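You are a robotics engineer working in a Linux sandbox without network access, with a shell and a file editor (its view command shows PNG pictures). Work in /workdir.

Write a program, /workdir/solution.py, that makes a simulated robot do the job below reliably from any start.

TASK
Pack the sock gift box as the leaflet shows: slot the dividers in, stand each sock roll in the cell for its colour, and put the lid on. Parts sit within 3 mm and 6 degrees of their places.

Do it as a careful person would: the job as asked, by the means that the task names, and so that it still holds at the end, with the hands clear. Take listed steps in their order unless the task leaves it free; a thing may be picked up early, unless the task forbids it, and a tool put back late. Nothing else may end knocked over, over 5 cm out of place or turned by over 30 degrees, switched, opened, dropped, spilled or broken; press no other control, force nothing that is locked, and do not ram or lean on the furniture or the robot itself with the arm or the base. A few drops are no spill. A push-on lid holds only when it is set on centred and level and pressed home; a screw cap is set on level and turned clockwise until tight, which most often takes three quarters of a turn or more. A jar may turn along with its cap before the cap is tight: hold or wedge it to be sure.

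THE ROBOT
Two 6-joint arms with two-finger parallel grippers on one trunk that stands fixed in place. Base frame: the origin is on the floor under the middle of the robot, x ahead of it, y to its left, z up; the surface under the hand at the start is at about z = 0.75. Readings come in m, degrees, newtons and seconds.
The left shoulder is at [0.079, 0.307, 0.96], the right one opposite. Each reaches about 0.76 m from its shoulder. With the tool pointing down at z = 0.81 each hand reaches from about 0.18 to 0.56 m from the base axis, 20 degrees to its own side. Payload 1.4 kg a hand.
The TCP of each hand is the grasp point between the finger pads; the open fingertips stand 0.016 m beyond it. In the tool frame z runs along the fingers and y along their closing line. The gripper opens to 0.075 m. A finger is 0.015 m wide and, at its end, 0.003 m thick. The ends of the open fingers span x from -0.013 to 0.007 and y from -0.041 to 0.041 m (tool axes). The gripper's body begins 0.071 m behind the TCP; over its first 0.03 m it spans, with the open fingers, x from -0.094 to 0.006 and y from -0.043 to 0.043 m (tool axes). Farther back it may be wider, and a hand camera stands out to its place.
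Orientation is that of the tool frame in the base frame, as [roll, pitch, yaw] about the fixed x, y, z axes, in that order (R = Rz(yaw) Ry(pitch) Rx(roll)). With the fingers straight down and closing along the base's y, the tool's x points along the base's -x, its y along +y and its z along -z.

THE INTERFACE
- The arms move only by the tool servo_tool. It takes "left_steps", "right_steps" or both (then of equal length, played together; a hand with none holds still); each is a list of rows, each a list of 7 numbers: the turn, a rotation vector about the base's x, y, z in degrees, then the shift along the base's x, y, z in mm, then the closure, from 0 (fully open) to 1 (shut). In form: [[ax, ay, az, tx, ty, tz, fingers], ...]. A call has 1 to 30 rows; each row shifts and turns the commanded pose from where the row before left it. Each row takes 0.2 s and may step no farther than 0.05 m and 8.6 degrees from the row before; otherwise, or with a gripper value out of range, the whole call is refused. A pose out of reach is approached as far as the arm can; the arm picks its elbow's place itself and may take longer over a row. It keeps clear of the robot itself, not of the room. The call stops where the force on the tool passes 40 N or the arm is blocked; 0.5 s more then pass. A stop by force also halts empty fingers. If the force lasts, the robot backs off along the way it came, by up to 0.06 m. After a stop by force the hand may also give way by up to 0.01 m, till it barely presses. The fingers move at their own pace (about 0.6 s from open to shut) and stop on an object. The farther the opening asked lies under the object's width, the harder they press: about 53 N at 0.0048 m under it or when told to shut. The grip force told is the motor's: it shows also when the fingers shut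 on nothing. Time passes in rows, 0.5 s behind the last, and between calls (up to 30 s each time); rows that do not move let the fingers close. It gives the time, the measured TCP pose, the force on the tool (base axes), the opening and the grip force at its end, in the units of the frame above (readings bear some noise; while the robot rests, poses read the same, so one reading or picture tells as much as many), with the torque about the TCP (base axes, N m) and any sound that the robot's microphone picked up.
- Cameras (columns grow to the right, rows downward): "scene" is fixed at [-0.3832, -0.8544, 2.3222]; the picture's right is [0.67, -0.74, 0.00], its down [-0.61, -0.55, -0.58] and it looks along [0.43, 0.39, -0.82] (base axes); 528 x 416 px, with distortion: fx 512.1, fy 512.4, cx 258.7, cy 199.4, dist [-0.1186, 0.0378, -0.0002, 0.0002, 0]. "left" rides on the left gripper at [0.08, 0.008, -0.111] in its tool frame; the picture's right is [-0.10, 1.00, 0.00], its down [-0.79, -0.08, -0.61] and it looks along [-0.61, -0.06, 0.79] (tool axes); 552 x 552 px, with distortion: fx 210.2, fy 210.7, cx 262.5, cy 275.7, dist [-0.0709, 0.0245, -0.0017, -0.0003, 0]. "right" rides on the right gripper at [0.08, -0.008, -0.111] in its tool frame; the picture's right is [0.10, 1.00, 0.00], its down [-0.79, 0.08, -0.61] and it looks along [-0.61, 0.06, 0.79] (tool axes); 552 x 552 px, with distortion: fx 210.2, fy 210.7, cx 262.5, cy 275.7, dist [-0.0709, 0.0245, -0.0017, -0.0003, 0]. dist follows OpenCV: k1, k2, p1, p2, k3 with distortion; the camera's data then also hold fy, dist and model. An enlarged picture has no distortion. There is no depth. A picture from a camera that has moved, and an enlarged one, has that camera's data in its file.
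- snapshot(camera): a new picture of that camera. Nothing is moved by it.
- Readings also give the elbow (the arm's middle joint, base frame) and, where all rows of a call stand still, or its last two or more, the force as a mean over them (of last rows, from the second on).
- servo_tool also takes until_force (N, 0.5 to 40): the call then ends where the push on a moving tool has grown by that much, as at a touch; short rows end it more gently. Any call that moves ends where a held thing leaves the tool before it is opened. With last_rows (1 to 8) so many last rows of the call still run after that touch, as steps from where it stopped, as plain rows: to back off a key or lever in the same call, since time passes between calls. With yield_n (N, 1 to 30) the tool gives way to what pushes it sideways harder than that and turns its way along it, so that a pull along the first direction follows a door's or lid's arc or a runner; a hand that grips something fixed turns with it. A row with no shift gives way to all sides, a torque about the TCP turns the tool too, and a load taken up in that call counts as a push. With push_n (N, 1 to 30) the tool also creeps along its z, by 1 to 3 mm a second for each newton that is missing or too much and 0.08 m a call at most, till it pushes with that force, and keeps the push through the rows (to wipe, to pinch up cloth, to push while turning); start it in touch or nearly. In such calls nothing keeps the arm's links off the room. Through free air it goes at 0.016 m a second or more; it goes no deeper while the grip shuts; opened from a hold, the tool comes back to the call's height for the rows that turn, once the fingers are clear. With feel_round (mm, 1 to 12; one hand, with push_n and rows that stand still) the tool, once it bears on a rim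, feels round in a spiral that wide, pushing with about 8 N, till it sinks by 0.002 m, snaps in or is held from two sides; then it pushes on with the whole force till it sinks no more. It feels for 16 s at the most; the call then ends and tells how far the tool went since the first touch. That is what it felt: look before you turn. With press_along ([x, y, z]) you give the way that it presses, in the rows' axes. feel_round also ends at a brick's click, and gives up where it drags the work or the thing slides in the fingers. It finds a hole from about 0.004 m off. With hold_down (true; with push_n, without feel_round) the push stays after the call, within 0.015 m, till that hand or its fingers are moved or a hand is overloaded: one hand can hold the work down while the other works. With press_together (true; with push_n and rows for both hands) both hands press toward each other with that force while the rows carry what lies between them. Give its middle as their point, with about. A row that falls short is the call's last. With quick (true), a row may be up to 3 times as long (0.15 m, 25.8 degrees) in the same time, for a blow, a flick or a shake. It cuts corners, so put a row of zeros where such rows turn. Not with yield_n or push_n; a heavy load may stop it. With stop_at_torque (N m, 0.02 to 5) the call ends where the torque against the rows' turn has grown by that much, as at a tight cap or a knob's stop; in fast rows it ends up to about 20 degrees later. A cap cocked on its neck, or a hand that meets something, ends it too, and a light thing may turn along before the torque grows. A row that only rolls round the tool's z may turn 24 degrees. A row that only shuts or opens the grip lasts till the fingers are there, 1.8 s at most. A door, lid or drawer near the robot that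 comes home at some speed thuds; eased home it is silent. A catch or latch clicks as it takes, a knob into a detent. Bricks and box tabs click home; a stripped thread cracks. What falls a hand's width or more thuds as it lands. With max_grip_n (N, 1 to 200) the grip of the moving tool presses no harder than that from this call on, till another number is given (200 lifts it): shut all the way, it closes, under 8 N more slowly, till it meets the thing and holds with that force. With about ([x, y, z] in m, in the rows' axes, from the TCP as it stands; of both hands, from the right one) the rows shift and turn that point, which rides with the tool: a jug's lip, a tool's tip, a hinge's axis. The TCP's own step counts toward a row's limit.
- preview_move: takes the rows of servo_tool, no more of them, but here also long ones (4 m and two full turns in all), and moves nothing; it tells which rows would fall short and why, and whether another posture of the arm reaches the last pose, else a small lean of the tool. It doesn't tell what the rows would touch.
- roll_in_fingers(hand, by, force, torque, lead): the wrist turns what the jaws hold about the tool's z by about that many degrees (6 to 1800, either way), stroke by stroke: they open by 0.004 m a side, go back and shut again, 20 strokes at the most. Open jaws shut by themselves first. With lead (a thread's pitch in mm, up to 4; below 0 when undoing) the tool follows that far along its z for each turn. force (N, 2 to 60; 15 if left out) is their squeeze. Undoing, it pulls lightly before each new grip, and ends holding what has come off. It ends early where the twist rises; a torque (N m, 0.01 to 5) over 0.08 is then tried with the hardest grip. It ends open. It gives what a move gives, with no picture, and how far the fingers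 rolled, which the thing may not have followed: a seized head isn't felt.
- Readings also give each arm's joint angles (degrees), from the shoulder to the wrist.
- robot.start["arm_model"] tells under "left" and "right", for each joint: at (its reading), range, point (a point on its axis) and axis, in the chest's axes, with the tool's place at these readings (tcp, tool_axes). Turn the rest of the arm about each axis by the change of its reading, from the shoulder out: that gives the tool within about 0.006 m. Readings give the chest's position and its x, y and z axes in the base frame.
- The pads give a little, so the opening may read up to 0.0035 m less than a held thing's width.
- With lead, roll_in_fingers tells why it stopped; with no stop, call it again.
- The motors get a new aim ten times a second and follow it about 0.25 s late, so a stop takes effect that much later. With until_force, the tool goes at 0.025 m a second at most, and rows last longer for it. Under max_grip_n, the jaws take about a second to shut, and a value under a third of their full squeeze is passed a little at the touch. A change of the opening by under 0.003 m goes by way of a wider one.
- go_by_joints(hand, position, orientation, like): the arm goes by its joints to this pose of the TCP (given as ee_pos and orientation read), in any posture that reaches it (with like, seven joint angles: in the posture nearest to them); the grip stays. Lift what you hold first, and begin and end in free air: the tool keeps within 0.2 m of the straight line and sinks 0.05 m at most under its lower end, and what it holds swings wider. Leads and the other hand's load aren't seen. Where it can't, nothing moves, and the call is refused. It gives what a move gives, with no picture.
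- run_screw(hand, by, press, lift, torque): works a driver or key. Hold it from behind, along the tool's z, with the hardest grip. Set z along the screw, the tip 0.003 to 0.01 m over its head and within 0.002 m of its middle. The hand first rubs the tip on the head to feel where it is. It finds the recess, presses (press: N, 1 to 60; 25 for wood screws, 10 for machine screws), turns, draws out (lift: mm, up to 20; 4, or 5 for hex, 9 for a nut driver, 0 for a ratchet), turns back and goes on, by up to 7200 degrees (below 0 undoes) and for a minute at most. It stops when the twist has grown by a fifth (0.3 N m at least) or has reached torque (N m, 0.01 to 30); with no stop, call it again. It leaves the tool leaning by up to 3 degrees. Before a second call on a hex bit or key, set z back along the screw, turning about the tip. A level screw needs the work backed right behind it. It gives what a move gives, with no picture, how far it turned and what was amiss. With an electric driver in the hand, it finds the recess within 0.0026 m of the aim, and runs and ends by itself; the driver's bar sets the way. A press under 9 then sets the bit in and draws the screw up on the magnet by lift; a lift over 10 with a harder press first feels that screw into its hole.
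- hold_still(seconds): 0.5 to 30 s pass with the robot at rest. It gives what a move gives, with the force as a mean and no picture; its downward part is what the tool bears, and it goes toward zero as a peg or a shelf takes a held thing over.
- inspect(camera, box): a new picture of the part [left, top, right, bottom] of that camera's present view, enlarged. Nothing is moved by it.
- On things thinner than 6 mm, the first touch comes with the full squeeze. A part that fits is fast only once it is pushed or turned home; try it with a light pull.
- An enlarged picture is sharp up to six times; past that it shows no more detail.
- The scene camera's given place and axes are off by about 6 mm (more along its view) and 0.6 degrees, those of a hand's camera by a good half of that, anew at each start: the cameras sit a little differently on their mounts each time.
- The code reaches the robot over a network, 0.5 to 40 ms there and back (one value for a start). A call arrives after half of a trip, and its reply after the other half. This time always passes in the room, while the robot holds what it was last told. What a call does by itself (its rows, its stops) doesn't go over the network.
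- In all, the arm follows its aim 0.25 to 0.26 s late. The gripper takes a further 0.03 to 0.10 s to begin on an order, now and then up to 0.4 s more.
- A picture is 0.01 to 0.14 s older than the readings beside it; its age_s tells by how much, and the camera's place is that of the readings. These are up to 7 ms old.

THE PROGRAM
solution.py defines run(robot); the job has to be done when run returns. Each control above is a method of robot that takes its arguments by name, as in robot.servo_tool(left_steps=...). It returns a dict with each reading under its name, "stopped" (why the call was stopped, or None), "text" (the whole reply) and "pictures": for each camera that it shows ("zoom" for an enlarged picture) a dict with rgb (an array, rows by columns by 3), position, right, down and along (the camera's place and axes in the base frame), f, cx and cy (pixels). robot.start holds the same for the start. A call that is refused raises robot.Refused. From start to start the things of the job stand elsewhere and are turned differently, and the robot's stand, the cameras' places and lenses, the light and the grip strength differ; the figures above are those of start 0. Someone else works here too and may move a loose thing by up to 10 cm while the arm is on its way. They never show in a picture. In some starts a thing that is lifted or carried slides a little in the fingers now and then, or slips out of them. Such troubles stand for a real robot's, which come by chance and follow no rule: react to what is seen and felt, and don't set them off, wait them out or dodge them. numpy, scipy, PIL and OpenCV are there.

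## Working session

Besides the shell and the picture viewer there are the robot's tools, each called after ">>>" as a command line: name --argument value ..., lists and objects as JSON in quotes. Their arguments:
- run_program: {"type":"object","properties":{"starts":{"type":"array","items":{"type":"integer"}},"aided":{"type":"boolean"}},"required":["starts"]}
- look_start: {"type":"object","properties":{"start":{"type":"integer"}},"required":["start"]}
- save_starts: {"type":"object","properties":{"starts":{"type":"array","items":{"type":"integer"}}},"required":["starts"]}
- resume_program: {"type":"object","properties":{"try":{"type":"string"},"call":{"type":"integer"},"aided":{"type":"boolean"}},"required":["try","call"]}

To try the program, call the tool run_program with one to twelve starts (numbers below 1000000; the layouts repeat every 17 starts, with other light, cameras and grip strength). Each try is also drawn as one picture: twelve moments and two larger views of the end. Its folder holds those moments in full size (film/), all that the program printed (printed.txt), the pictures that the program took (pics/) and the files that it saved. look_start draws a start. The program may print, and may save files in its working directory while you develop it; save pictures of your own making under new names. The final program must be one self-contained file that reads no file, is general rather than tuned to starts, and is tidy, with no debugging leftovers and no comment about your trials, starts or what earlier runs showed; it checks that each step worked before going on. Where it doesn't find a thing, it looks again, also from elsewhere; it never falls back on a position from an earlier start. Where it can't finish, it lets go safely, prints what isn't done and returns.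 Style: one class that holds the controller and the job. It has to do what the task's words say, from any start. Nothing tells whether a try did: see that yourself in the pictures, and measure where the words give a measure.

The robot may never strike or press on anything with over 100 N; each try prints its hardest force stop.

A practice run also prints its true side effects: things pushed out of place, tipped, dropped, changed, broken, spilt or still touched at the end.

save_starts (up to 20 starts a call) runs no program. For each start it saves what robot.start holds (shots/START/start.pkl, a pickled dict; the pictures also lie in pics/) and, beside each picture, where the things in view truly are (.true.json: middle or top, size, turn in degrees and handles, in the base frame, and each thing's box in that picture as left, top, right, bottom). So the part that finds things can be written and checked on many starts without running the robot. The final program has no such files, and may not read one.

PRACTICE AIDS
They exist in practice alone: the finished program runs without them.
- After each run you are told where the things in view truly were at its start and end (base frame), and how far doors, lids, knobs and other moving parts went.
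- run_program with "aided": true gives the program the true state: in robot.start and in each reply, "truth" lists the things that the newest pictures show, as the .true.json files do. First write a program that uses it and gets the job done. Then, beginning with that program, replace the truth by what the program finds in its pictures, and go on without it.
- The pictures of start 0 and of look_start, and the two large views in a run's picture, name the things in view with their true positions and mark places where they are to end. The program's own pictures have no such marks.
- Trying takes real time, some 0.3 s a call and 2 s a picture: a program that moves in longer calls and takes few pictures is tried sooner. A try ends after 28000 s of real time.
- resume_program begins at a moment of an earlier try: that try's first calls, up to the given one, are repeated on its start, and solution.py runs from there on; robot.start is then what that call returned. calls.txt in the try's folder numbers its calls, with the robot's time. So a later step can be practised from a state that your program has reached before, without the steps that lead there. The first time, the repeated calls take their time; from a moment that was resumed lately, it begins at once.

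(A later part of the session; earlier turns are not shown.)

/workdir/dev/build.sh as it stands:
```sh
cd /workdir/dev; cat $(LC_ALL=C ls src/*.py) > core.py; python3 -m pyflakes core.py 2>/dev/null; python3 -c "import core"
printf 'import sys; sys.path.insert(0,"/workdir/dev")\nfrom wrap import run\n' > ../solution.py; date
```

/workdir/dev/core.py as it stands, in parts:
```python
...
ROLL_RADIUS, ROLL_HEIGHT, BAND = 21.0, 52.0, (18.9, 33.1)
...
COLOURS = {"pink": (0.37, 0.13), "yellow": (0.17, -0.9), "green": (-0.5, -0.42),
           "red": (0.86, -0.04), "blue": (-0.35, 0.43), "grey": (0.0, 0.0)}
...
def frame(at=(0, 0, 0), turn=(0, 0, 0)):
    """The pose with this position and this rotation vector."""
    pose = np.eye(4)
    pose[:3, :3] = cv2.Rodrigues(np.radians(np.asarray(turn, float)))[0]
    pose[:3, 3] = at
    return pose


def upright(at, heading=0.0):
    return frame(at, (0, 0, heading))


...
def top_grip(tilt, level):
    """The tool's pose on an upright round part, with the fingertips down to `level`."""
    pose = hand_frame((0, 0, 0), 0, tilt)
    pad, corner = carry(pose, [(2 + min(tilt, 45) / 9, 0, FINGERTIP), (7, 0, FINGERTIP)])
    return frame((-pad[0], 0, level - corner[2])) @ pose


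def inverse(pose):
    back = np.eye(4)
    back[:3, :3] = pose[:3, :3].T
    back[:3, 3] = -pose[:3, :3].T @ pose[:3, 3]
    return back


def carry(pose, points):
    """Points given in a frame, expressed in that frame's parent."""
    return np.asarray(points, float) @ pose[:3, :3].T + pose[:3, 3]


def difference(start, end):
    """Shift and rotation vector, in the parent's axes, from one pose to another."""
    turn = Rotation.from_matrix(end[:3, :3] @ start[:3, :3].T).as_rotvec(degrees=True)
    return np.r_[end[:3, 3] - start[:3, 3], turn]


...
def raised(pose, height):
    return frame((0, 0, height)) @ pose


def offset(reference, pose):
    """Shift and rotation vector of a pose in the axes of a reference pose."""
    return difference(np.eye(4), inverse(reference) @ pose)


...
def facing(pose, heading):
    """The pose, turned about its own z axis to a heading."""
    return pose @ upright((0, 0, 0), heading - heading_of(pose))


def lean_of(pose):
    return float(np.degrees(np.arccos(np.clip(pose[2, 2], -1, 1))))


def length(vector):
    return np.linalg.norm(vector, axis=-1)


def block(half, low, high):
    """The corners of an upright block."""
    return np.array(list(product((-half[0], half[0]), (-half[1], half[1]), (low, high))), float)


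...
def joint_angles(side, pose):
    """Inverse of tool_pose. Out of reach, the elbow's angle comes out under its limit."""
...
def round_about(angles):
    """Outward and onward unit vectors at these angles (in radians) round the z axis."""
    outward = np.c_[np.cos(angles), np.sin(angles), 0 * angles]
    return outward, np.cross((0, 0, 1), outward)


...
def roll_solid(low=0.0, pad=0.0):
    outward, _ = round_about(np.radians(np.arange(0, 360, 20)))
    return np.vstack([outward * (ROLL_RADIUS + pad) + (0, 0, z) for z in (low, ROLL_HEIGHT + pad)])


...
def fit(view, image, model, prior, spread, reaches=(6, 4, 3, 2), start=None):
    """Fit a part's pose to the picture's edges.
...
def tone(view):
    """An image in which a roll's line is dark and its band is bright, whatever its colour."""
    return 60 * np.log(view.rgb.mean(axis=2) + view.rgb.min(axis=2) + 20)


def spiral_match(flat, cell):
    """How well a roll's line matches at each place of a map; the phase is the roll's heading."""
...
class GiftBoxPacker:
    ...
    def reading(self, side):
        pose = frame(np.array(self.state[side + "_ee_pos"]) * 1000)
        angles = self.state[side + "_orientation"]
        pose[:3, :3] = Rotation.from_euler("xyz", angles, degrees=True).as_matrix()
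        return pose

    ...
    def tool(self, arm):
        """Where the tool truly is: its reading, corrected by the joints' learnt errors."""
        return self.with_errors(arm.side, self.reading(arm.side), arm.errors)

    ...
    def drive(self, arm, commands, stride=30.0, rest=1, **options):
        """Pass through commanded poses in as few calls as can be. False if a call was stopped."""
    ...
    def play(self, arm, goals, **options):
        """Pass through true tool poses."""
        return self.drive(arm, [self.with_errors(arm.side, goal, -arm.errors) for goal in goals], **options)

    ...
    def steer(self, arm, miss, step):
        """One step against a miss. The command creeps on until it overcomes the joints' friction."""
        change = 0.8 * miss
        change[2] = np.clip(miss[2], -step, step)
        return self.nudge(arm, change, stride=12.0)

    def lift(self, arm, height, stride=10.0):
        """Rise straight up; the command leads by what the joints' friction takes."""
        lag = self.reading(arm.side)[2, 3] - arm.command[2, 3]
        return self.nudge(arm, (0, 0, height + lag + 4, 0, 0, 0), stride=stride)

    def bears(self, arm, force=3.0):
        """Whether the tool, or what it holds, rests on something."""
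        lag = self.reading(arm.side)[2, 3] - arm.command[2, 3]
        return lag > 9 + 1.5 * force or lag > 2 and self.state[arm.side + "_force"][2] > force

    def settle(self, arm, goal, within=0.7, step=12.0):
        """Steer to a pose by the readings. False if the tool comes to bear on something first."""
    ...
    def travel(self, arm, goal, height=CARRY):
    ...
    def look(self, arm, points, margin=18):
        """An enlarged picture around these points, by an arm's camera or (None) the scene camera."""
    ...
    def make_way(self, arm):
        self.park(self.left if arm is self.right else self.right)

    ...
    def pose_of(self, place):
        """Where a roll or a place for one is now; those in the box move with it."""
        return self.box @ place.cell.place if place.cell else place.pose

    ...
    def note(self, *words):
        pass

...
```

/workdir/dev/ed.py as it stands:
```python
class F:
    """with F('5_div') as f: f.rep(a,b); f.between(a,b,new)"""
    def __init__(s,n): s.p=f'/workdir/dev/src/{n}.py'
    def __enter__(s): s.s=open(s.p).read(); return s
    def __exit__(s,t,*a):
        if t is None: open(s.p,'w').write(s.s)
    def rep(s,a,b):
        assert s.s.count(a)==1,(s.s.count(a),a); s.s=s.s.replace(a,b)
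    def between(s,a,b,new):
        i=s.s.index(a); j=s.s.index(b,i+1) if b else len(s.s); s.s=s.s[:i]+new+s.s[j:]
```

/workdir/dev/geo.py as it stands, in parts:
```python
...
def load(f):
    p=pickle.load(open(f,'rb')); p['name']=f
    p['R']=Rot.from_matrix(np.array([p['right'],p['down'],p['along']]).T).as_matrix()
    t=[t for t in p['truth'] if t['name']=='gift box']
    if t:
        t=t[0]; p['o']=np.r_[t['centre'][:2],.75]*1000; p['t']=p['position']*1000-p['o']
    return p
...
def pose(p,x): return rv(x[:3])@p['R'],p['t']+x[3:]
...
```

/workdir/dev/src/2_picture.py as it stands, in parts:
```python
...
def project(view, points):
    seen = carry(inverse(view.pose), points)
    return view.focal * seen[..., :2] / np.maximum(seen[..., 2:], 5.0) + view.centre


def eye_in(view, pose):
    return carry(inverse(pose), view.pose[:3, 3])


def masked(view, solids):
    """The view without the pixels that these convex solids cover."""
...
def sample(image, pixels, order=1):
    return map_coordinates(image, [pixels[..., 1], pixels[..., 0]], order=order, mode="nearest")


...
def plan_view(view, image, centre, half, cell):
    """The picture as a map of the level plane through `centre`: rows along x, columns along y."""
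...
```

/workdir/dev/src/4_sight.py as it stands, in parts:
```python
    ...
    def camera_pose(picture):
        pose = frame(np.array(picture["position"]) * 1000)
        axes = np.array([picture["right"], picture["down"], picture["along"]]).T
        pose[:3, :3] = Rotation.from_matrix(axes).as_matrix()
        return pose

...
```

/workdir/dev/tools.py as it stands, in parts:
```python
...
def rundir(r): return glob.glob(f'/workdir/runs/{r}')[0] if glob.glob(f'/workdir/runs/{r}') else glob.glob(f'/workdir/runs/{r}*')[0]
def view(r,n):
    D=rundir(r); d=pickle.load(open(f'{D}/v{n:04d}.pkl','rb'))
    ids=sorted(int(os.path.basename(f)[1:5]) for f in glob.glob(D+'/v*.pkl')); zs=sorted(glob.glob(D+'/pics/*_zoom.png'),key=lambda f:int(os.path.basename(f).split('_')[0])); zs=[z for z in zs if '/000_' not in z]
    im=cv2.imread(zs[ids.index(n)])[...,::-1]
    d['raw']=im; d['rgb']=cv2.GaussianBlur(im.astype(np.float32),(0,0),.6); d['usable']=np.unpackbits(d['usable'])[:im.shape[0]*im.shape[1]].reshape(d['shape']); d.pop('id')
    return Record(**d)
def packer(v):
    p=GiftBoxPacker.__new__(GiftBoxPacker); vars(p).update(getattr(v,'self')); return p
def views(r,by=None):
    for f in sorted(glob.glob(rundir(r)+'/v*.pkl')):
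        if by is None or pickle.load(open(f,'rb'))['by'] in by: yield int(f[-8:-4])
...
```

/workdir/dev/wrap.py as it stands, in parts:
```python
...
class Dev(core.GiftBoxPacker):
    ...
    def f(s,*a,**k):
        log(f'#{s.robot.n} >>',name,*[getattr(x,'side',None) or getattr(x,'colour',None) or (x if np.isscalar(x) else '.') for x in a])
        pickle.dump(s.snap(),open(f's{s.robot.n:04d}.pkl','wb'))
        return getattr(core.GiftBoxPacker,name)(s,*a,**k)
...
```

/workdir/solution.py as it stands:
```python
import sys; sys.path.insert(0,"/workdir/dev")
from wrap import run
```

View /workdir/dev/a.png

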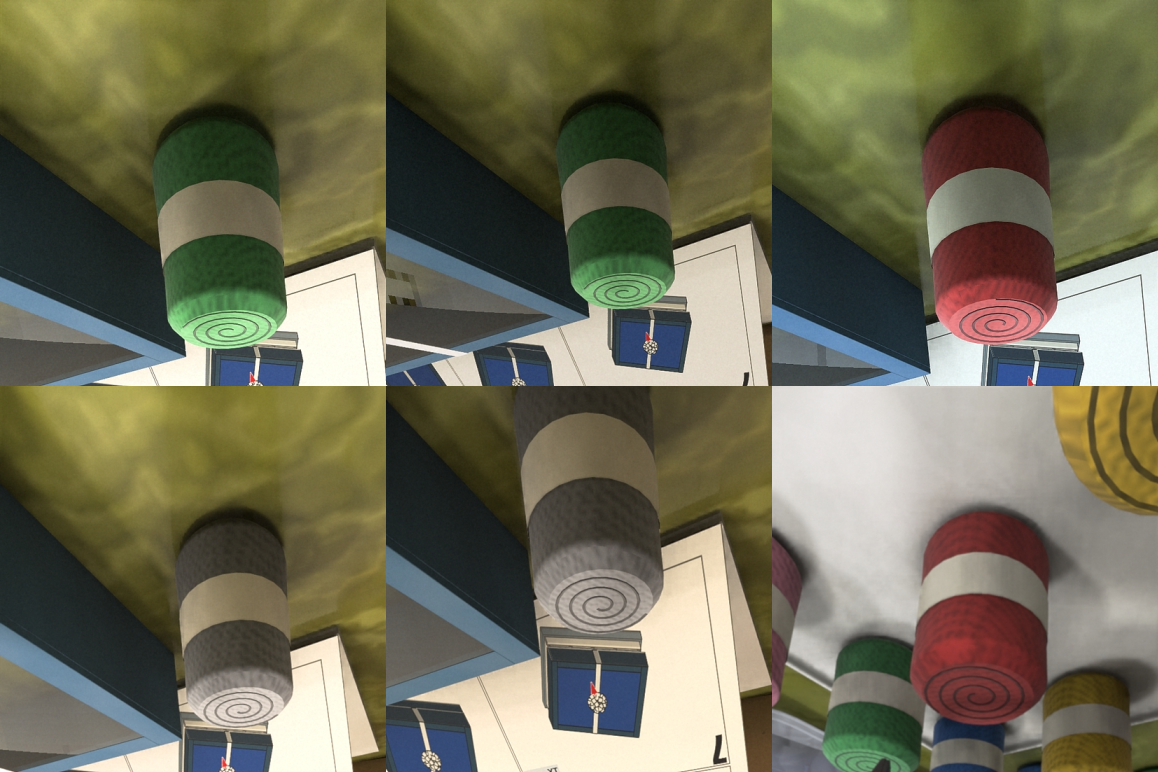

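```bash
cd /workdir/dev; cat > e.py <<'EOF'
from ed import F
with F('0_head') as f:
    f.rep("ROLL_RADIUS, ROLL_HEIGHT, BAND = 21.0, 52.0, (18.9, 33.1)","ROLL_RADIUS, ROLL_HEIGHT = 21.0, 52.0\nBAND_RADIUS, BAND = 20.7, (18.95, 33.05)")
with F('1_models') as f:
    f.rep("(ROLL_RADIUS - 0.1)","BAND_RADIUS")
with F('2b_rollsight') as f:
    f.between("def colour_of","def spot_lid",'''def spiral_peaks(view, image, about, span):
    """Where a roll's line shows, for feet within `span` of a place and level with it: (score, pose) pairs."""
    grid = about + np.array(list(product(*[np.linspace(-span, span, 41)] * 2, (ROLL_HEIGHT,))))
    grid = grid[sample(view.usable, project(view, grid), order=0) > 0]
    if not len(grid):
        return []
    cell, centre = 0.7, (grid.max(axis=0) + grid.min(axis=0)) / 2
    half = ((np.ptp(grid, axis=0)[:2] / 2 + 18) / cell).astype(int)
    flat, usable = plan_view(view, image, centre, half, cell)
    match = spiral_match(flat, cell) * usable
    score = np.abs(match)
    return [(score[i, j], upright(centre + np.r_[((i, j) - half) * cell, -ROLL_HEIGHT], np.angle(match[i, j], True)))
            for i, j in np.argwhere((score > 0.42) & (score == maximum_filter(score, size=int(44 / cell))))]


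def hue_of(view, pose):
    """A roll's colour, taken where its rounded edge faces the eye and so has no sheen."""
    eye = eye_in(view, pose)
    outward, _ = round_about(np.arctan2(eye[1], eye[0]) + np.linspace(-1, 1, 40))
    pixels = project(view, carry(pose, outward * (ROLL_RADIUS - 3) + (0, 0, ROLL_HEIGHT - 2)))
    red, green, blue = np.log([np.median(sample(channel, pixels)) + 5 for channel in np.moveaxis(view.rgb, 2, 0)])
    return np.array([red - green, blue - green])


def colour_of(view, pose):
    hue = hue_of(view, pose)
    return min(COLOURS, key=lambda name: length(hue - COLOURS[name]))


def spot_rolls(view, about, span):
    """The upright rolls whose feet are within `span` of a place and about level with it."""
    image, eye, spread = tone(view), view.pose[:3, 3], (14, 14, 7, 2, 2, 10)
    step = max(0.1 * (eye[2] - about[2] - ROLL_HEIGHT), 3.0)
    levels = step * np.arange(-round(9 / step), round(9 / step) + 1)
    peaks = [peak for level in levels for peak in spiral_peaks(view, image, about + (0, 0, level), span)]
    rolls, untaken = [], view
    for _, guess in sorted(peaks, key=lambda peak: -peak[0]):
        ray = carry(guess, (0, 0, ROLL_HEIGHT)) - eye
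        if not sample(untaken.usable, project(view, [eye + ray]), order=0):
            continue
        top = fit(view, 2 * image, spiral_edges, guess, spread, (4, 3, 2))
        if top.support > 0.6:
            whole = max((fit(view, 2 * image, roll_edges, guess, spread, (5, 3, 2), frame(share * ray) @ top.pose)
                         for share in (0, 0.035, -0.035, 0.07, -0.07)), key=weight_of)
            rolls.append(Record(pose=whole.pose, colour=colour_of(view, whole.pose), support=whole.support, top=top))
            untaken = masked(untaken, [carry(whole.pose, roll_solid(ROLL_HEIGHT - 4))])
    return sorted(rolls, key=lambda roll: length(roll.pose[:2, 3] - about[:2]))


''')
EOF
python3 e.py; bash build.sh; cat > t.py <<'EOF'
from tools import *
import re,time
from multiprocessing import Pool
def one(s):
    r=f'013_start{s}'; L=open(rundir(r)+'/log.txt').read(); O=[]
    for n in list(views(r,['sight_roll']))[:130]:
        v=view(r,n); p=packer(v); c=v.pose[:3,:3]@np.r_[(np.array(v.usable.shape[::-1])/2-v.centre)/v.focal,1]; at=v.pose[:3,3]+c*(754+35-v.pose[2,3])/c[2]
        P=[p.pose_of(x)[:3,3] for x in p.rolls]; at=min(P,key=lambda q:length(q[:2]-at[:2]))
        t=time.time(); R=spot_rolls(v,at,45)
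        O.append(Record(r=r,n=n,at=at,R=R,t=time.time()-t,eye=v.pose[:3,3],f=v.focal,hue=[hue_of(v,x.pose) for x in R],truth=v.truth,box=p.box,tilt=180-lean_of(p.tool(p.arms[v.side]))))
    return O
O=sum(Pool(2).map(one,(19,21,23,24,25,30,32,33)),[]); pickle.dump(O,open('/tmp/sr.pkl','wb'))
print(len(O),np.percentile([o.t for o in O],[50,100]))
for o in O:
    if not o.R or length(o.R[0].pose[:2,3]-o.at[:2])>28: print('none',o.r,o.n,o.at,round(o.f))
    elif o.at[0]>690 and o.n<900 or o.r[-2:]=='25': x=o.R[0]; print(o.r[-2:],o.n,round(o.f),x.colour,x.pose[:3,3].round(1),'lean %.1f sup %.2f top %.2f'%(lean_of(x.pose),x.support,x.top.support),round(o.eye[2]))
EOF
time python3 t.py
```

```text
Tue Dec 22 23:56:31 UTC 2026
725 [0.07 0.24]
none 013_start19 301 [563.34 387.95 748.41] 201
none 013_start19 317 [561.33 387.71 748.36] 201
19 811 537 grey [755.2  55.9 749.8] lean 0.2 sup 0.97 top 0.93 861
none 013_start19 813 [756.34  55.71 749.52] 703
none 013_start19 814 [446.75 -27.74 754.  ] 201
19 821 568 grey [757.2  58.6 750.3] lean 0.1 sup 0.99 top 1.00 876
none 013_start19 823 [758.01  58.33 749.95] 740
none 013_start19 824 [446.75 -27.74 754.  ] 201
none 013_start19 831 [745.11  65.31 750.65] 586
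none 013_start19 832 [446.75 -27.74 754.  ] 201
19 839 522 grey [754.   57.2 746.1] lean 0.5 sup 0.99 top 0.96 870
19 841 565 grey [748.7  58.3 735.7] lean 1.6 sup 0.97 top 0.97 857
none 013_start19 842 [446.75 -27.74 754.  ] 202
none 013_start19 844 [726.89  67.88 746.53] 593
none 013_start19 845 [446.75 -27.74 754.  ] 201
none 013_start21 756 [500.97 -15.31 754.  ] 1144
none 013_start21 1110 [500.72 -14.81 754.  ] 1154
none 013_start21 1170 [500.36 -14.31 754.  ] 1142
none 013_start21 1228 [500.2  -14.35 754.  ] 1143
none 013_start23 413 [424.27 129.12 750.93] 726
none 013_start23 414 [424.27 129.12 750.93] 212
23 708 583 red [727.2  24.5 749.6] lean 0.1 sup 0.97 top 0.93 867
none 013_start23 709 [ 435.39 -136.44  754.  ] 201
23 716 574 red [726.1  22.5 749.2] lean 0.2 sup 0.97 top 0.93 867
none 013_start23 717 [ 435.39 -136.44  754.  ] 202
23 724 590 red [726.5  22.2 750.4] lean 0.3 sup 0.91 top 0.93 865
none 013_start23 725 [ 435.39 -136.44  754.  ] 201
23 732 574 red [726.1  22.3 749.1] lean 0.1 sup 0.97 top 0.92 867
none 013_start23 733 [ 435.39 -136.44  754.  ] 202
23 740 556 red [726.4  22.5 749.5] lean 0.1 sup 0.96 top 0.91 869
none 013_start23 741 [ 435.39 -136.44  754.  ] 202
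23 748 574 red [726.4  22.5 749.3] lean 0.2 sup 0.96 top 0.93 864
none 013_start23 749 [ 435.39 -136.44  754.  ] 201
23 756 580 red [726.3  22.8 749. ] lean 0.2 sup 0.96 top 0.93 865
none 013_start23 757 [ 435.39 -136.44  754.  ] 201
23 764 580 red [726.   22.5 749.5] lean 0.1 sup 0.96 top 0.92 863
none 013_start23 765 [ 435.39 -136.44  754.  ] 201
23 772 586 red [725.8  22.7 749.1] lean 0.2 sup 0.97 top 0.92 865
none 013_start23 773 [ 435.39 -136.44  754.  ] 201
23 780 592 red [726.3  22.3 749.3] lean 0.2 sup 0.97 top 0.93 864
none 013_start23 781 [ 435.39 -136.44  754.  ] 201
23 788 577 red [726.2  22.4 749.5] lean 0.2 sup 0.97 top 0.93 868
none 013_start23 789 [ 435.39 -136.44  754.  ] 202
23 796 593 red [725.6  22.3 748.6] lean 0.2 sup 0.96 top 0.93 862
none 013_start23 797 [ 435.39 -136.44  754.  ] 201
23 804 574 red [726.   22.3 749.2] lean 0.1 sup 0.96 top 0.94 871
none 013_start23 805 [ 435.39 -136.44  754.  ] 202
23 812 580 red [726.   22.4 749.6] lean 0.3 sup 0.91 top 0.93 865
none 013_start23 813 [ 435.39 -136.44  754.  ] 201
23 820 565 red [726.4  22.4 749.8] lean 0.2 sup 0.96 top 0.93 865
none 013_start23 821 [ 435.39 -136.44  754.  ] 201
23 828 574 red [726.4  22.2 750.1] lean 0.2 sup 0.96 top 0.94 859
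none 013_start23 829 [ 435.39 -136.44  754.  ] 201
23 836 583 red [726.4  22.8 749.6] lean 0.1 sup 0.96 top 0.94 862
none 013_start23 837 [ 435.39 -136.44  754.  ] 201
23 844 574 red [726.5  22.6 749.3] lean 0.2 sup 0.97 top 0.93 865
none 013_start23 845 [ 435.39 -136.44  754.  ] 201
23 852 577 red [726.2  22.5 749.4] lean 0.1 sup 0.98 top 0.93 863
none 013_start23 853 [ 435.39 -136.44  754.  ] 201
23 860 580 red [726.4  22.6 749.7] lean 0.1 sup 0.96 top 0.94 863
none 013_start23 861 [ 435.39 -136.44  754.  ] 201
23 868 577 red [726.6  22.2 749.6] lean 0.2 sup 0.96 top 0.93 865
none 013_start23 869 [ 435.39 -136.44  754.  ] 201
23 876 568 red [726.8  22.  750.1] lean 0.1 sup 0.96 top 0.92 864
none 013_start23 877 [ 435.39 -136.44  754.  ] 201
23 884 571 red [727.   24.1 749.5] lean 0.1 sup 0.96 top 0.94 864
none 013_start23 885 [ 435.39 -136.44  754.  ] 201
23 892 580 red [726.4  22.3 750.1] lean 0.3 sup 0.86 top 0.91 864
none 013_start23 893 [ 435.39 -136.44  754.  ] 201
none 013_start23 901 [ 435.39 -136.44  754.  ] 201
none 013_start23 909 [ 435.39 -136.44  754.  ] 201
none 013_start23 917 [ 435.39 -136.44  754.  ] 201
none 013_start23 925 [ 435.39 -136.44  754.  ] 201
none 013_start23 933 [ 435.39 -136.44  754.  ] 201
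none 013_start23 941 [ 435.39 -136.44  754.  ] 201
none 013_start23 949 [ 435.39 -136.44  754.  ] 201
none 013_start23 957 [ 435.39 -136.44  754.  ] 202
none 013_start23 965 [ 435.39 -136.44  754.  ] 202
none 013_start23 973 [ 435.39 -136.44  754.  ] 201
none 013_start23 981 [ 435.39 -136.44  754.  ] 201
none 013_start23 989 [ 435.39 -136.44  754.  ] 201
none 013_start23 997 [ 435.39 -136.44  754.  ] 201
none 013_start23 1005 [ 435.39 -136.44  754.  ] 201
none 013_start23 1013 [ 435.39 -136.44  754.  ] 201
none 013_start23 1021 [ 435.39 -136.44  754.  ] 202
none 013_start23 1029 [ 435.39 -136.44  754.  ] 201
none 013_start23 1037 [ 435.39 -136.44  754.  ] 201
none 013_start23 1045 [ 435.39 -136.44  754.  ] 201
none 013_start23 1053 [ 435.39 -136.44  754.  ] 202
none 013_start23 1061 [ 435.39 -136.44  754.  ] 202
none 013_start23 1069 [ 435.39 -136.44  754.  ] 202
25 279 625 red [454.  177.7 758.9] lean 0.8 sup 0.98 top 0.99 899
25 282 629 red [454.2 178.1 759. ] lean 0.6 sup 0.97 top 0.98 883
none 013_start25 318 [ 394.99 -176.78  754.  ] 840
none 013_start25 319 [ 394.99 -176.78  754.  ] 315
30 674 568 green [733.7   6.9 748.9] lean 0.4 sup 0.94 top 0.96 857
30 678 568 green [741.2   2.3 749.6] lean 0.3 sup 0.99 top 0.99 845
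30 680 625 green [738.    2.7 741.4] lean 0.9 sup 0.80 top 0.97 840
none 013_start30 681 [418.67 194.88 749.66] 201
none 013_start30 688 [730.52   8.7  746.67] 488
none 013_start30 689 [418.67 194.88 749.66] 202
none 013_start30 696 [731.01   9.05 746.63] 484
none 013_start30 697 [418.67 194.88 749.66] 202
30 704 499 green [737.2   2.  756.7] lean 0.6 sup 0.90 top 0.91 869
none 013_start30 705 [418.67 194.88 749.66] 202
30 707 583 green [737.6   1.2 743.3] lean 0.6 sup 0.96 top 0.97 853
none 013_start30 708 [418.67 194.88 749.66] 201
none 013_start32 431 [335.71 453.24 746.54] 701
none 013_start32 432 [424.64 443.15 748.65] 201
real	0m40.610s
user	1m16.155s
sys	0m0.:00s
```

```bash
cd /workdir/dev; cat > t.py <<'EOF'
from tools import *
O={(o.r[-2:],o.n):o for o in pickle.load(open('/tmp/sr.pkl','rb'))}
for s,ns in (('30',(674,678,680,688,704,707)),('19',(811,813,821,823,831,839,841,844)),('23',(708,716))):
  for n in ns:
    v=view('013_start'+s,n); p=packer(v); a=p.left; o=O[s,n]
    T=[np.round(np.array(t['centre'][:2])*1000) for t in v.truth if t['centre'][0]>.69 and 'roll' in t['name']]
    print(s,n,T,o.R[0].pose[:3,3].round() if o.R else None,'read',p.reading('left')[:3,3].round(),'tool',p.tool(a)[:3,3].round(),round(180-lean_of(p.tool(a))),'J',p.state['left_joint angles'][1:4],joint_angles('left',p.reading('left'))[1:4].round(1))
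  print(a.errors,a.mount[:3,3])
EOF
python3 t.py
```

```text
30 674 [array([741.,   9.])] [734.   7. 749.] read [724.  10. 894.] tool [717.  16. 877.] 62 J [72.5, 0.0, 32.4] [72.8 32.   9.8]
30 678 [array([741.,   9.])] [741.   2. 750.] read [729.   6. 881.] tool [723.  12. 864.] 61 J [82.0, 0.0, 15.7] [82.4 14.9 17.8]
30 680 [array([741.,   9.])] [738.   3. 741.] read [727.   7. 873.] tool [721.  12. 856.] 60 J [82.9, 0.0, 14.9] [85.  10.7 20.6]
30 688 [array([741.,   9.])] None read [729.   8. 914.] tool [724.  13. 896.] 64 J [73.6, 0.0, 27.5] [74.1 26.6 11.8]
30 704 [array([741.,   9.])] [737.   2. 757.] read [729.   9. 911.] tool [723.  14. 893.] 64 J [72.9, 0.0, 29.4] [73.1 29.  10.4]
30 707 [array([741.,   9.])] [738.   1. 743.] read [727.   8. 888.] tool [721.  13. 870.] 61 J [81.6, 0.0, 14.6] [83.8 10.2 21.8]
[ 0.95  0.51  0.26  2.67 -2.34 -3.35] [  80.18   10.24 -108.08]
19 811 [array([743.,  61.])] [755.  56. 750.] read [733.  70. 880.] tool [738.  64. 891.] 63 J [73.8, 0.0, 29.4] [73.8 29.5 16.5]
19 813 [array([743.,  61.])] None read [730.  70. 847.] tool [735.  64. 858.] 60 J [81.6, 0.0, 18.0] [82.8 15.8 25.1]
19 821 [array([743.,  61.])] [757.  59. 750.] read [723.  70. 889.] tool [729.  64. 899.] 61 J [69.8, 0.0, 33.8] [69.9 33.8 17.9]
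19 823 [array([743.,  61.])] None read [721.  71. 857.] tool [727.  65. 867.] 57 J [77.5, 0.0, 22.8] [77.6 22.8 25.2]
19 831 [array([743.,  61.])] None read [731.  76. 872.] tool [737.  70. 883.] 60 J [76.8, 0.0, 22.9] [76.8 22.9 22.8]
19 839 [array([743.,  61.])] [754.  57. 746.] read [740.  70. 894.] tool [745.  64. 905.] 66 J [72.4, 0.0, 30.7] [72.6 30.4 14. ]
19 841 [array([743.,  61.])] [749.  58. 736.] read [741.  68. 876.] tool [746.  62. 887.] 64 J [77.8, 0.0, 22.6] [78.6 20.9 19.3]
19 844 [array([743.,  61.])] [758.  56. 752.] read [715.  77. 873.] tool [721.  72. 883.] 58 J [69.8, 0.0, 35.1] [69.8 35.  20.1]
[-0.68 -0.19 -0.01 -2.57  1.85 -0.72] [  89.22    8.95 -113.63]
23 708 [array([729.,  29.])] [727.  25. 750.] read [720.  33. 890.] tool [716.  30. 884.] 60 J [71.8, 0.0, 31.3] [71.8 31.4 15.9]
23 716 [array([729.,  29.])] [726.  22. 749.] read [723.  38. 891.] tool [719.  34. 884.] 60 J [72.9, 0.0, 29.0] [73.1 28.6 17.3]
[-0.36  0.58 -0.49  1.04  0.01 -0.33] [  84.62    8.66 -111.1 ]
```

```bash
cd /workdir/dev; cat > t.py <<'EOF'
from tools import *
import json
def cam(r):
    D=rundir(r); ids=sorted(int(os.path.basename(f)[1:5]) for f in glob.glob(D+'/v*.pkl')); zs=sorted(glob.glob(D+'/pics/*_zoom.json'),key=lambda f:int(os.path.basename(f).split('_')[0]))
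    st=pickle.load(open(D+'/start.pkl','rb')); O={}
    for n,z in zip(ids,zs):
        d=Record(**pickle.load(open(f'{D}/v{n:04d}.pkl','rb'))); p=packer(d); R=p.reading(d.side); p.state=st
        M=inverse(p.reading(d.side))@p.camera_pose(st['pictures'][d.side]); j=json.load(open(z)); j=j.get('camera',j)
        O[n]=difference(R,p.camera_pose(j)@inverse(M)),d.by
    return O
for s,ns in (('30',(674,678,680,688,704,707)),('19',(811,813,821,823,831,839,841,844)),('21',()),('33',())):
    O=cam('013_start'+s)
    for n in ns: print(s,n,O[n][0].round(1))
    for by in {o[1] for o in O.values()}: print(s,by,np.percentile([length(o[0][:3]) for o in O.values() if o[1]==by],[50,75,90,97,100]))
EOF
ls ../runs/013_start30/pics | head -5; python3 t.py
```

```text
000_left.json
000_left.png
000_right.json
000_right.png
000_scene.json
30 674 [-0.2 -0.3 -0.3  0.   0.  -0.1]
30 678 [-0.5 -0.7 -0.2  0.   0.1 -0.2]
30 680 [-0.6  0.  -1.1  0.1  0.2 -0.1]
30 688 [-0.7 -0.1 -0.1  0.   0.  -0.2]
30 704 [-0.4 -0.6  0.1  0.  -0.  -0.2]
30 707 [-0.6 -0.2 -0.9  0.   0.1 -0.1]
30 surveys [0.37 0.38 0.43 0.45 0.45]
30 held_divider [1.12 1.3  1.36 1.4  1.42]
30 look_at_box [0.45 0.61 1.14 1.32 1.47]
30 sight_roll [0.46 0.55 0.74 1.25 4.45]
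30 check_divider [0.44 0.98 1.12 1.19 1.22]
30 calibrate_mount [0.35 0.36 0.36 0.37 0.37]
30 take_divider [1.15 1.22 1.27 1.33 1.36]
30 held_roll [0.52 0.62 0.77 1.12 1.2 ]
19 811 [-0.4  0.4 -0.3 -0.   0.   0.1]
19 813 [-0.5  0.6 -0.6 -0.  -0.   0.1]
19 821 [-0.4  0.8 -0.2 -0.  -0.   0.1]
19 823 [-0.5  0.8 -0.5  0.   0.   0.1]
19 831 [-0.1  0.5  0.1 -0.  -0.1  0.1]
19 839 [-0.5  1.  -0.1 -0.  -0.   0. ]
19 841 [-0.5  0.9 -0.3 -0.  -0.1  0.1]
19 844 [-0.   0.6 -0.4 -0.  -0.   0. ]
19 surveys [0.58 0.89 3.19 7.82 7.86]
19 held_divider [1.26 1.46 1.55 1.57 1.57]
19 look_at_box [0.75 0.94 1.23 1.38 1.59]
19 sight_roll [0.75 1.14 1.48 1.75 2.4 ]
19 check_divider [0.85 1.17 2.   2.54 2.77]
19 calibrate_mount [0.54 0.65 0.71 0.73 0.75]
19 take_divider [1.49 1.52 1.62 1.63 1.63]
19 held_roll [0.71 0.91 1.03 1.19 1.66]
21 surveys [0.28 0.39 0.45 0.53 0.55]
21 held_divider [0.75 0.9  0.95 1.01 1.04]
21 look_at_box [0.43 0.55 0.67 0.76 0.84]
21 sight_roll [0.41 0.54 0.62 0.7  0.84]
21 check_divider [0.62 0.62 0.63 0.64 0.64]
21 calibrate_mount [0.23 0.32 0.44 0.49 0.51]
21 take_divider [0.63 0.79 0.96 0.97 0.98]
21 held_roll [0.41 0.55 0.68 0.8  1.16]
21 watch_lid [0.27 0.3  0.32 0.33 0.34]
21 take_lid [0.76 0.82 0.85 0.86 0.87]
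33 surveys [0.38 0.57 0.65 0.71 0.71]
33 held_divider [0.65 0.84 1.12 1.18 1.19]
33 look_at_box [0.42 0.57 0.8  0.97 1.2 ]
33 sight_roll [0.5  0.7  0.78 0.99 1.23]
33 check_divider [0.25 0.71 0.8  0.84 0.86]
33 calibrate_mount [0.42 0.45 0.47 0.48 0.49]
33 take_divider [0.47 0.61 0.76 0.76 0.77]
33 held_roll [0.56 0.63 0.75 1.08 1.33]
33 watch_lid [0.49 0.5  0.51 0.54 0.55]
33 take_lid [0.6  0.64 0.67 0.68 0.68]
```

```bash
cd /workdir/dev; for a in "30 673 680" "30 703 707" "19 838 841"; do set -- $a; ./lg 013_start$1 $2 $3 -v | grep -v -E 'TRUE|>>' | sed 's/left hand out of reach,approached as far as the arm can//' | cut -c1-170; done; cat > t.py <<'EOF'
from tools import *
O={(o.r[-2:],o.n):o for o in pickle.load(open('/tmp/sr.pkl','rb'))}
for s,ns in (('30',(674,678,680,704,707)),('19',(811,821,839,841,844))):
  for n in ns:
    o=O[s,n]; P=o.R[0].pose; print(s,n,offset(upright((741,5,750) if s=='30' else (755,57,750),-22),facing(P,-22)).round(1),offset(upright((741,5,750) if s=='30' else (755,57,750),-22),facing(o.R[0].top.pose,-22)).round(1))
EOF
python3 t.py
```

```text
 #673 t664.4 l n12 d [285.4 95.6 30.7] at [723.6 10.1 894.2] F [-0.8,1.3,-0.8] op 54.5 g 0.0 
#674 hover [2.9 -2.1 2.6 0.5 0.3 0.] 
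 #675 t665.4 l n2 d [5.8 -4.1 -6.6] at [731.2 5.9 890.8] F [-3.6,1.4,-0.2] op 54.5 g 0.0 
 #676 t666.3 l n2 d [-0.5 -0.8 -3.1] at [730. 5.7 884.5] F [1.1,0.1,0.2] op 54.5 g 0.0 
 #677 t667.0 l n2 d [0.6 -0.6 3.1] at [729.3 6.5 881.3] F [1.3,-0.3,0.3] op 54.5 g 0.0 TEXT : row 1 (row 1: the arm is stretched; short by 0.005 m and 0.0 degrees) 
#678 hover [7.3 -4.5 0.7 0. -0. 0.] 
 #679 t667.8 l n2 d [7.1 -4.9 7.] at [727.1 6.6 873.2] F [-0.2,1.0,0.7] op 54.5 g 0.0 TEXT : row 1 (row 1: the arm is stretched; short by 0.012 m and 0.0 degrees) 
 #703 t685.7 l n10 d [171.9 -127.7 -84.6] at [728.7 8.9 911.] F [-6.7,3.1,-0.8] op 54.0 g 0.0 
#705 hover [3.6 -6. 7. 0.5 0.7 0.] 
 #706 t686.8 l n3 d [1.5 -5.8 -12.] at [727.2 7.6 887.9] F [0.6,-0.1,-1.1] op 54.0 g 0.0 TEXT : row 2 (row 2: the arm is stretched; short by 0.006 m and 1.0 degrees) 
 #838 t870.6 l n10 d [203. -75.8 -94.2] at [740.2 70. 893.8] F [3.0,-0.8,0.3] op 54.1 g 0.0 
#839 hover [2. -1.2 -3.4 0. -0.3 -0.] 
 #840 t871.7 l n3 d [-0.6 -3.1 -12.] at [740.8 67.5 876.3] F [3.8,-1.2,0.4] op 54.1 g 0.0 
30 674 [-7.4 -1.  -1.1  0.2  0.3 -0. ] [-0.8 -1.6 -3.3  0.1 -0.2  0. ]
30 678 [ 1.2 -2.4 -0.4  0.2  0.2 -0. ] [ 5.4 -2.8 -1.4  0.3 -0.2  0. ]
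30 680 [-1.9 -3.2 -8.6  0.3  0.8 -0. ] [-4.3 -3.  -7.9  0.3  0.8 -0. ]
30 704 [-2.4 -4.3  6.7  0.3 -0.5  0. ] [ 5.9 -5.4  3.7  0.  -1.2  0. ]
30 707 [-1.8 -4.9 -6.7  0.3  0.5 -0. ] [-3.7 -4.6 -6.   0.3  0.5 -0. ]
19 811 [ 0.6 -0.9 -0.2 -0.   0.2 -0. ] [ 8.9  0.3 -3.1  0.1 -0.3  0. ]
19 821 [ 1.4  2.3  0.3  0.  -0.   0. ] [ 7.   2.4 -1.9  0.1 -0.6 -0. ]
19 839 [-1.  -0.2 -3.9  0.   0.5 -0. ] [ 4.5 -0.3 -6.2  0.1 -0.1  0. ]
19 841 [ -6.4  -1.1 -14.3   0.1   1.6  -0. ] [ -5.   -1.2 -14.7   0.1   1.2  -0. ]
19 844 [ 2.8  0.4  1.8  0.2 -0.2 -0. ] [ 3.2  0.4  1.8  0.2 -0.6 -0. ]
```

```bash
cd /workdir/dev; ./lg 013_start21 1310 1332 -v | grep -v -E 'TRUE|>>|under|guide' | sed 's/ op .*//; s/ t[0-9.]* / /' | paste - - | cut -c1-170; grep -n -E '^ *67[0-4]\b' ../runs/013_start30/calls.txt | cut -c1-120; head -3 ../runs/013_start30/calls.txt | cut -c1-200; cat > ../solution.py <<'EOF'
import sys; sys.path.insert(0,"/workdir/dev")
import wrap
from core import *
def body(p):
    a=p.left; pose=upright((741,5,750),-23.4); p.make_way(a); a.width=54
    def see(tag,n=3):
        for i in range(n):
            at=pose[:3,3]; R=spot_rolls(p.look(a,at+block((45,45),5,60),0),at,45)
            p.note(tag,i,offset(pose,facing(R[0].pose,-23.4)) if R else None,'tool',offset(pose,p.tool(a))[:3],p.state['left_joint angles'][1:5],np.array(p.state['chest position'])*1000)
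            p.drive(a,[],rest=1+3*i)
    G=lambda back,up,t=66: pose@frame((-back,0,up))@top_grip(t,39)
    p.travel(a,G(25,75)); see('travel',4)
    p.settle(a,G(15,60),1.5); see('s60')
    p.play(a,[G(15,85)]); see('up85')
    p.play(a,[G(15,60)]); see('down60')
    p.settle(a,G(8,45),1.5); see('s45')
    p.settle(a,G(5,38),0.7); see('s38')
    p.travel(a,G(60,100,45)); see('back')
def run(robot): wrap.run(robot,body,'/workdir/runs/013_start30/s0672.pkl')
EOF
```

```text
#1310 lid [0. 1.2 50.5 0. -0.1 0.1] 	 #1311 r n2 d [0.1 -0.9 -0.5] at [436. -103.7 849.2] F [-0.6,-1.2,-0.9]
#1312 lid [0.1 1.2 49.6 -0. -0.2 0.1] 	 #1313 r n2 d [0. -0.9 0.] at [434.6 -104.8 848.1] F [-0.5,-0.9,-1.0]
#1314 lid [-3.8 0.4 48.4 -0.1 -0. 0.2] 	 #1315 r n2 d [3.1 -0.4 -0.] at [436.4 -105.6 847.1] F [-0.5,-0.5,-0.6]
#1316 lid [-2.8 -0.5 47.3 -0.2 0.1 0.1] 	 #1317 r n2 d [2.2 0.2 0.2] at [438.4 -106.2 847.2] F [-0.8,-0.5,-0.7]
#1318 lid [-0.8 -0.9 47.4 0.1 0.2 -0.] 	 #1319 r n2 d [0.5 0.8 0.1] at [439.8 -104.4 847.3] F [-0.8,-1.5,-0.3]
#1320 lid [3.2 0.9 48.2 0.4 0.3 0.1] 	 #1321 r n2 d [-2.9 -0.4 0.] at [438.2 -105. 846.] F [0.9,0.3,-2.1]
#1322 lid [2.7 -1.1 46.2 -0. 0.1 -0.1] 	 #1323 r n2 d [-2.2 0.9 1.4] at [434.8 -103.5 845.8] F [0.5,-0.9,-0.5]
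#1324 lid [-3.5 0.4 46.2 -0.1 0.2 0.1] 	 #1325 r n2 d [2.7 -0.4 1.3] at [436.6 -103.6 848.] F [-0.7,-0.1,-1.6]
#1326 lid [-2.3 1.5 48.3 0.1 0.2 0.1] 	 #1327 r n2 d [1.7 -1.1 -0.] at [437.2 -104.4 847.9] F [-0.6,0.3,-1.0]
#1328 lid [-2.1 1.3 48.4 0.1 0.2 0.2] 	 #1329 r n2 d [1.6 -1. -0.] at [439.9 -105.6 849.4] F [1.1,0.6,-0.8]
#1330 lid [3.6 -0.1 50. 0. -0.2 0.1] 	 #1331 r n2 d [-2.7 0.1 0.] at [438.8 -105.6 848.9] F [3.0,1.8,-1.9]
#1332 lid [3.4 -0.4 49.6 -0.1 -0.1 0.] 	
670:670 660.9 s servo_tool
671:671 661.0 s inspect
672:672 661.1 s inspect
673:673 664.4 s servo_tool
674:674 664.4 s inspect
1 1.6 s servo_tool
2 5.3 s servo_tool
3 5.3 s inspect
```

```bash
cd /workdir/dev; ./lg 013_start21 1310 1332 | grep under | cut -c1-70; rm -f a.png; python3 tools.py 013_start21 2 1 1312 1314
```

```text
#1310 under [0. 0.1 -0. 0. 0. 0.] 0.96 54 
#1312 under [-0. 0. -0. 0. 0. -0.] 0.96 54 
#1314 under [2.7 -0.1 0. 0. 0. 0.] 0.97 28 
#1316 under [0. 0.1 -0. -0. 0. 0.] 0.93 27 
#1318 under [-0. -0. 0. 0. -0. 0.] 0.93 27 
#1320 under [-2.8 -0. -0. 0. 0. -0.] 0.96 54 
#1322 under [-0. 0. -0. 0. 0. -0.] 0.96 54 
#1324 under [2.6 -0. 0. 0. 0. -0.] 0.97 28 
#1326 under [0.2 0. 0. 0. 0. 0.] 0.93 27 
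#1328 under [-0. 0. -0. -0. -0. -0.] 0.93 27 
#1330 under [-2.8 -0.1 -0. 0. 0. -0.] 0.96 54 
#1332 under [-0. 0.1 -0. 0. 0. -0.] 0.96 54 
```

View /workdir/dev/a.png

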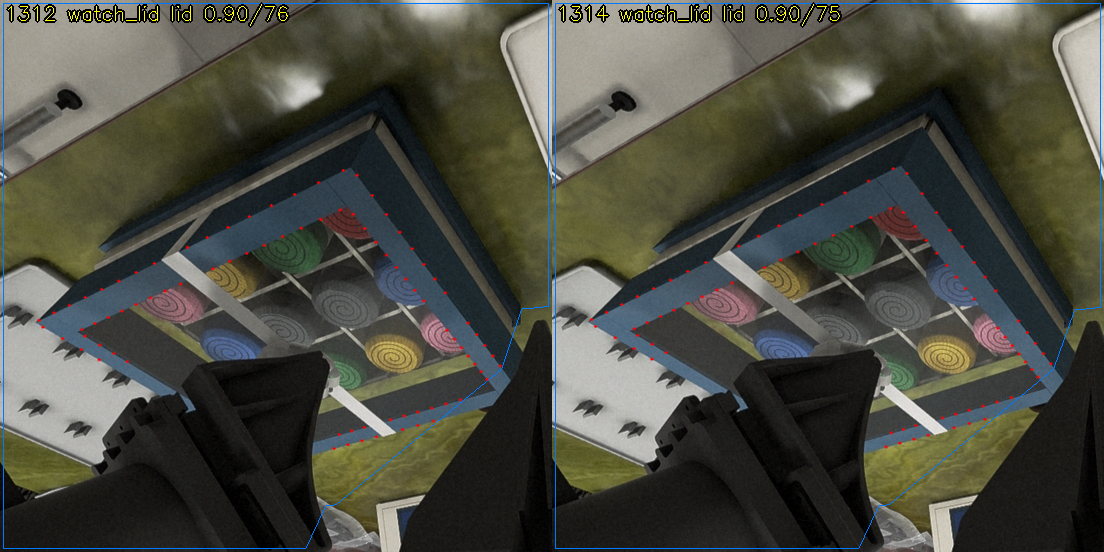

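>>> resume_program --try "013_start30" --call 672 --aided true

```text
start 30: the program ran to its end; ended at 707 s after 54 calls; force stops 0; side effects: none; picture: runs/014_start30/film.png
truly, at the start (base frame, m): gift box middle [0.49, -0.15, 0.771], turned -90.0 degrees; long divider middle [0.54, -0.465, 0.772], turned -90.0 degrees; long divider middle [0.58, -0.465, 0.772], turned -90.0 degrees; short divider middle [0.42, -0.465, 0.772], turned -90.0 degrees; short divider middle [0.46, -0.465, 0.772], turned -90.0 degrees; short divider middle [0.5, -0.465, 0.772], turned -90.0 degrees; pink sock roll middle [0.5, 0.063, 0.78], turned -90.0 degrees; yellow sock roll middle [0.429, 0.131, 0.78], turned -53.0 degrees; green sock roll middle [0.571, 0.199, 0.78], turned -16.0 degrees; red sock roll middle [0.497, 0.251, 0.78], turned -108.0 degrees; blue sock roll middle [0.379, 0.366, 0.776], turned -115.0 degrees; grey sock roll middle [0.571, 0.063, 0.78], turned 95.0 degrees; grey sock roll middle [0.429, 0.063, 0.78], turned 132.0 degrees; blue sock roll middle [0.571, 0.267, 0.78], turned 169.0 degrees; red sock roll middle [0.429, 0.199, 0.78], turned -154.0 degrees; green sock roll middle [0.741, 0.009, 0.776], turned 110.0 degrees
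truly, at the end (base frame, m): gift box middle [0.444, -0.103, 0.771], turned -90.0 degrees; long divider middle [0.419, -0.103, 0.772], turned 90.0 degrees; long divider middle [0.469, -0.103, 0.772], turned 90.0 degrees; short divider middle [0.444, -0.103, 0.772], turned 0.0 degrees; short divider middle [0.444, -0.052, 0.772], turned 0.0 degrees; short divider middle [0.444, -0.154, 0.772], turned 0.0 degrees; pink sock roll middle [0.494, -0.026, 0.78], turned -109.0 degrees; yellow sock roll middle [0.392, -0.128, 0.78], turned -70.0 degrees; green sock roll middle [0.494, -0.126, 0.78], turned -50.0 degrees; red sock roll middle [0.493, -0.18, 0.78], turned -149.0 degrees; blue sock roll middle [0.443, -0.179, 0.78], turned -169.0 degrees; grey sock roll middle [0.443, -0.076, 0.78], turned 75.0 degrees; grey sock roll middle [0.443, -0.127, 0.78], turned 118.0 degrees; blue sock roll middle [0.571, 0.267, 0.78], turned 169.0 degrees; red sock roll middle [0.429, 0.199, 0.78], turned -154.0 degrees; green sock roll middle [0.741, 0.009, 0.776], turned 110.0 degrees
```

```bash
cd /workdir/dev; ./lg 014_start30 | sed 's/left hand out of reach,approached as far as the arm can//' | cut -c1-170
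```

```text
#2 travel 0 [-6.9 -3. 0.1 0.2 -0.2 0.] tool [-38.6 1.1 131.7] [62.9,0.0,53.8,-6.4] [-0.1 0.1 960.] 
#4 travel 1 [-9.2 -2.4 -1.9 0.3 0.4 -0.] tool [-38.5 1.6 131.2] [63.0,0.0,53.8,-6.4] [-0.1 0.1 960.] 
#6 travel 2 [-9.3 -2.5 -2. 0.3 0.4 -0.] tool [-38.7 1.5 131.] [63.0,0.0,53.8,-6.4] [-0.1 0.1 960.] 
#8 travel 3 [-9.3 -2.4 -2. 0.2 0.4 -0.] tool [-38.7 1.6 130.9] [63.0,0.0,53.8,-6.4] [-0.1 0.1 960.] 
#12 s60 0 [-8.8 -5.2 -1.8 0.2 0.2 -0.] tool [-27.5 -0.8 111.7] [68.6,0.0,46.8,-4.8] [-0.1 0.1 960.] 
#14 s60 1 [-9.1 -4.3 -2.1 0.3 0.3 -0.] tool [-27.6 -0. 111.4] [68.6,0.0,46.8,-4.8] [-0.1 0.1 960.] 
#16 s60 2 [-9.1 -4.3 -2. 0.3 0.3 -0.] tool [-27.6 -0. 111.4] [68.7,0.0,46.8,-4.8] [-0.1 0.1 960.] 
#19 up85 0 [-9.2 -3.6 -0.8 0.3 0.5 -0.] tool [-29.5 0.5 125.6] [67.4,0.0,45.3,-1.3] [-0.1 0.1 960.] 
#21 up85 1 [-9.2 -3.7 -0.9 0.3 0.5 -0.] tool [-29.4 0.4 125.7] [67.4,0.0,45.3,-1.3] [-0.1 0.1 960.] 
#23 up85 2 [-9.3 -3.6 -0.9 0.3 0.6 -0.] tool [-29.4 0.4 125.9] [67.4,0.0,45.3,-1.3] [-0.1 0.1 960.] 
#26 down60 0 [-8.9 -3.3 -2.3 0.3 0.3 -0.] tool [-27.4 0.8 118.8] [67.8,0.0,47.4,-5.1] [-0.1 0.1 960.] 
#28 down60 1 [-8.9 -3.4 -2.2 0.3 0.3 -0.] tool [-27.4 0.7 118.7] [67.7,0.0,47.4,-5.1] [-0.1 0.1 960.] 
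#30 down60 2 [-9. -3.4 -2.1 0.2 0.3 -0.] tool [-27.5 0.8 118.6] [67.8,0.0,47.4,-5.1] [-0.1 0.1 960.] 
#34 s45 0 [-8.8 -3.4 -2. 0.2 0.2 -0.] tool [-19.2 1. 99.2] [73.1,0.0,40.8,-3.5] [-0.1 0.1 960.] 
#36 s45 1 [-8.9 -3.5 -2. 0.2 0.3 -0.] tool [-19.2 0.9 99.3] [73.1,0.0,40.8,-3.5] [-0.1 0.1 960.] 
#38 s45 2 [-9. -3.4 -2. 0.3 0.4 -0.] tool [-19.1 1. 99.3] [73.1,0.0,40.8,-3.5] [-0.1 0.1 960.] 
#42 s38 0 None tool [-17.3 0.2 88.7] [75.2,0.0,38.9,-3.5] [-0.1 0.1 960.] 
#44 s38 1 None tool [-17.3 0.2 88.7] [75.2,0.0,38.9,-3.5] [-0.1 0.1 960.] 
#46 s38 2 None tool [-17.2 0.3 88.8] [75.2,0.0,38.8,-3.5] [-0.1 0.1 960.] 
 #48 t702.8 l n7 d [-42.5 22.5 67.4] at [689.8 26. 936.8] F [-5.2,2.7,0.6] op 54.5 g 0.0 TEXT : row 6 (row 6: the arm is stretched; short by 0.001 m and 6.0 degrees) 
#49 back 0 [4.8 -2.9 18.6 0.4 -0.8 0.] tool [-64.3 1. 170.9] [68.4,0.0,23.7,31.9] [-0.1 0.1 960.] 
#51 back 1 [-4.5 -3.2 -1.8 0.3 0.1 0.] tool [-67.2 0.8 163.6] [68.6,0.0,24.4,32.3] [-0.1 0.1 960.] 
#53 back 2 [-4.6 -3.1 -1.9 0.3 0.1 0.] tool [-67.2 0.8 163.7] [68.6,0.0,24.3,32.3] [-0.1 0.1 960.] 
END 54 calls 707.1 s; real 77 
```

```bash
cd /workdir/dev; cat > ../solution.py <<'EOF'
import sys; sys.path.insert(0,"/workdir/dev")
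import wrap
from core import *
def body(p):
    a=p.left; pose=upright((732,5,750),-23.4) if S==30 else upright((755,57,750),-19.3); p.make_way(a); a.width=54
    G=lambda back,up,t=66: pose@frame((-back,0,up))@top_grip(t,39)
    p.travel(a,G(45,80,66)); p.drive(a,[],rest=5); a.command[2,3]=max(a.command[2,3],p.reading('left')[2,3]-4)
    at=pose[:3,3]; R=spot_rolls(p.look(a,at+block((45,45),5,60),0),at,45); seen=R[0].pose; p.note('seen',seen[:3,3],'mount',a.mount[:3,3])
    for t in (70,78):
        cam=(G(45,0,t)@a.mount)[2,3]-750; p.play(a,[G(45,45-cam,t)]); p.settle(a,G(45,35-cam,t),1.5)
        for k in range(18):
            m=difference(p.tool(a),G(45,0,t)); p.steer(a,np.r_[m[:2],-3,m[3:]],3); p.drive(a,[],rest=1)
            v=p.look(a,at+block((40,40),5,60),0); f=max((fit(v,2*tone(v),band_edges,seen,(10,10,10,.01,.01,.01),(12,8,5,3),raised(seen,d)) for d in (0,4,-4)),key=weight_of)
            p.note(t,'cam z',(p.tool(a)@a.mount)[2,3]-f.pose[2,3],'sup',f.support,'tcp',p.tool(a)[2,3]-f.pose[2,3],'lag',p.reading('left')[2,3]-a.command[2,3],p.state['left_force'],(p.tool(a)@a.mount)[:2,3])
            if p.bears(a,4): break
        p.lift(a,40)
def run(robot):
    global S
    S=30 if robot.start['clock']<700 else 19
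    wrap.run(robot,body,'/workdir/runs/013_start30/s0672.pkl' if S==30 else '/workdir/runs/013_start19/s0837.pkl')
EOF
```

```text
(no output)
```

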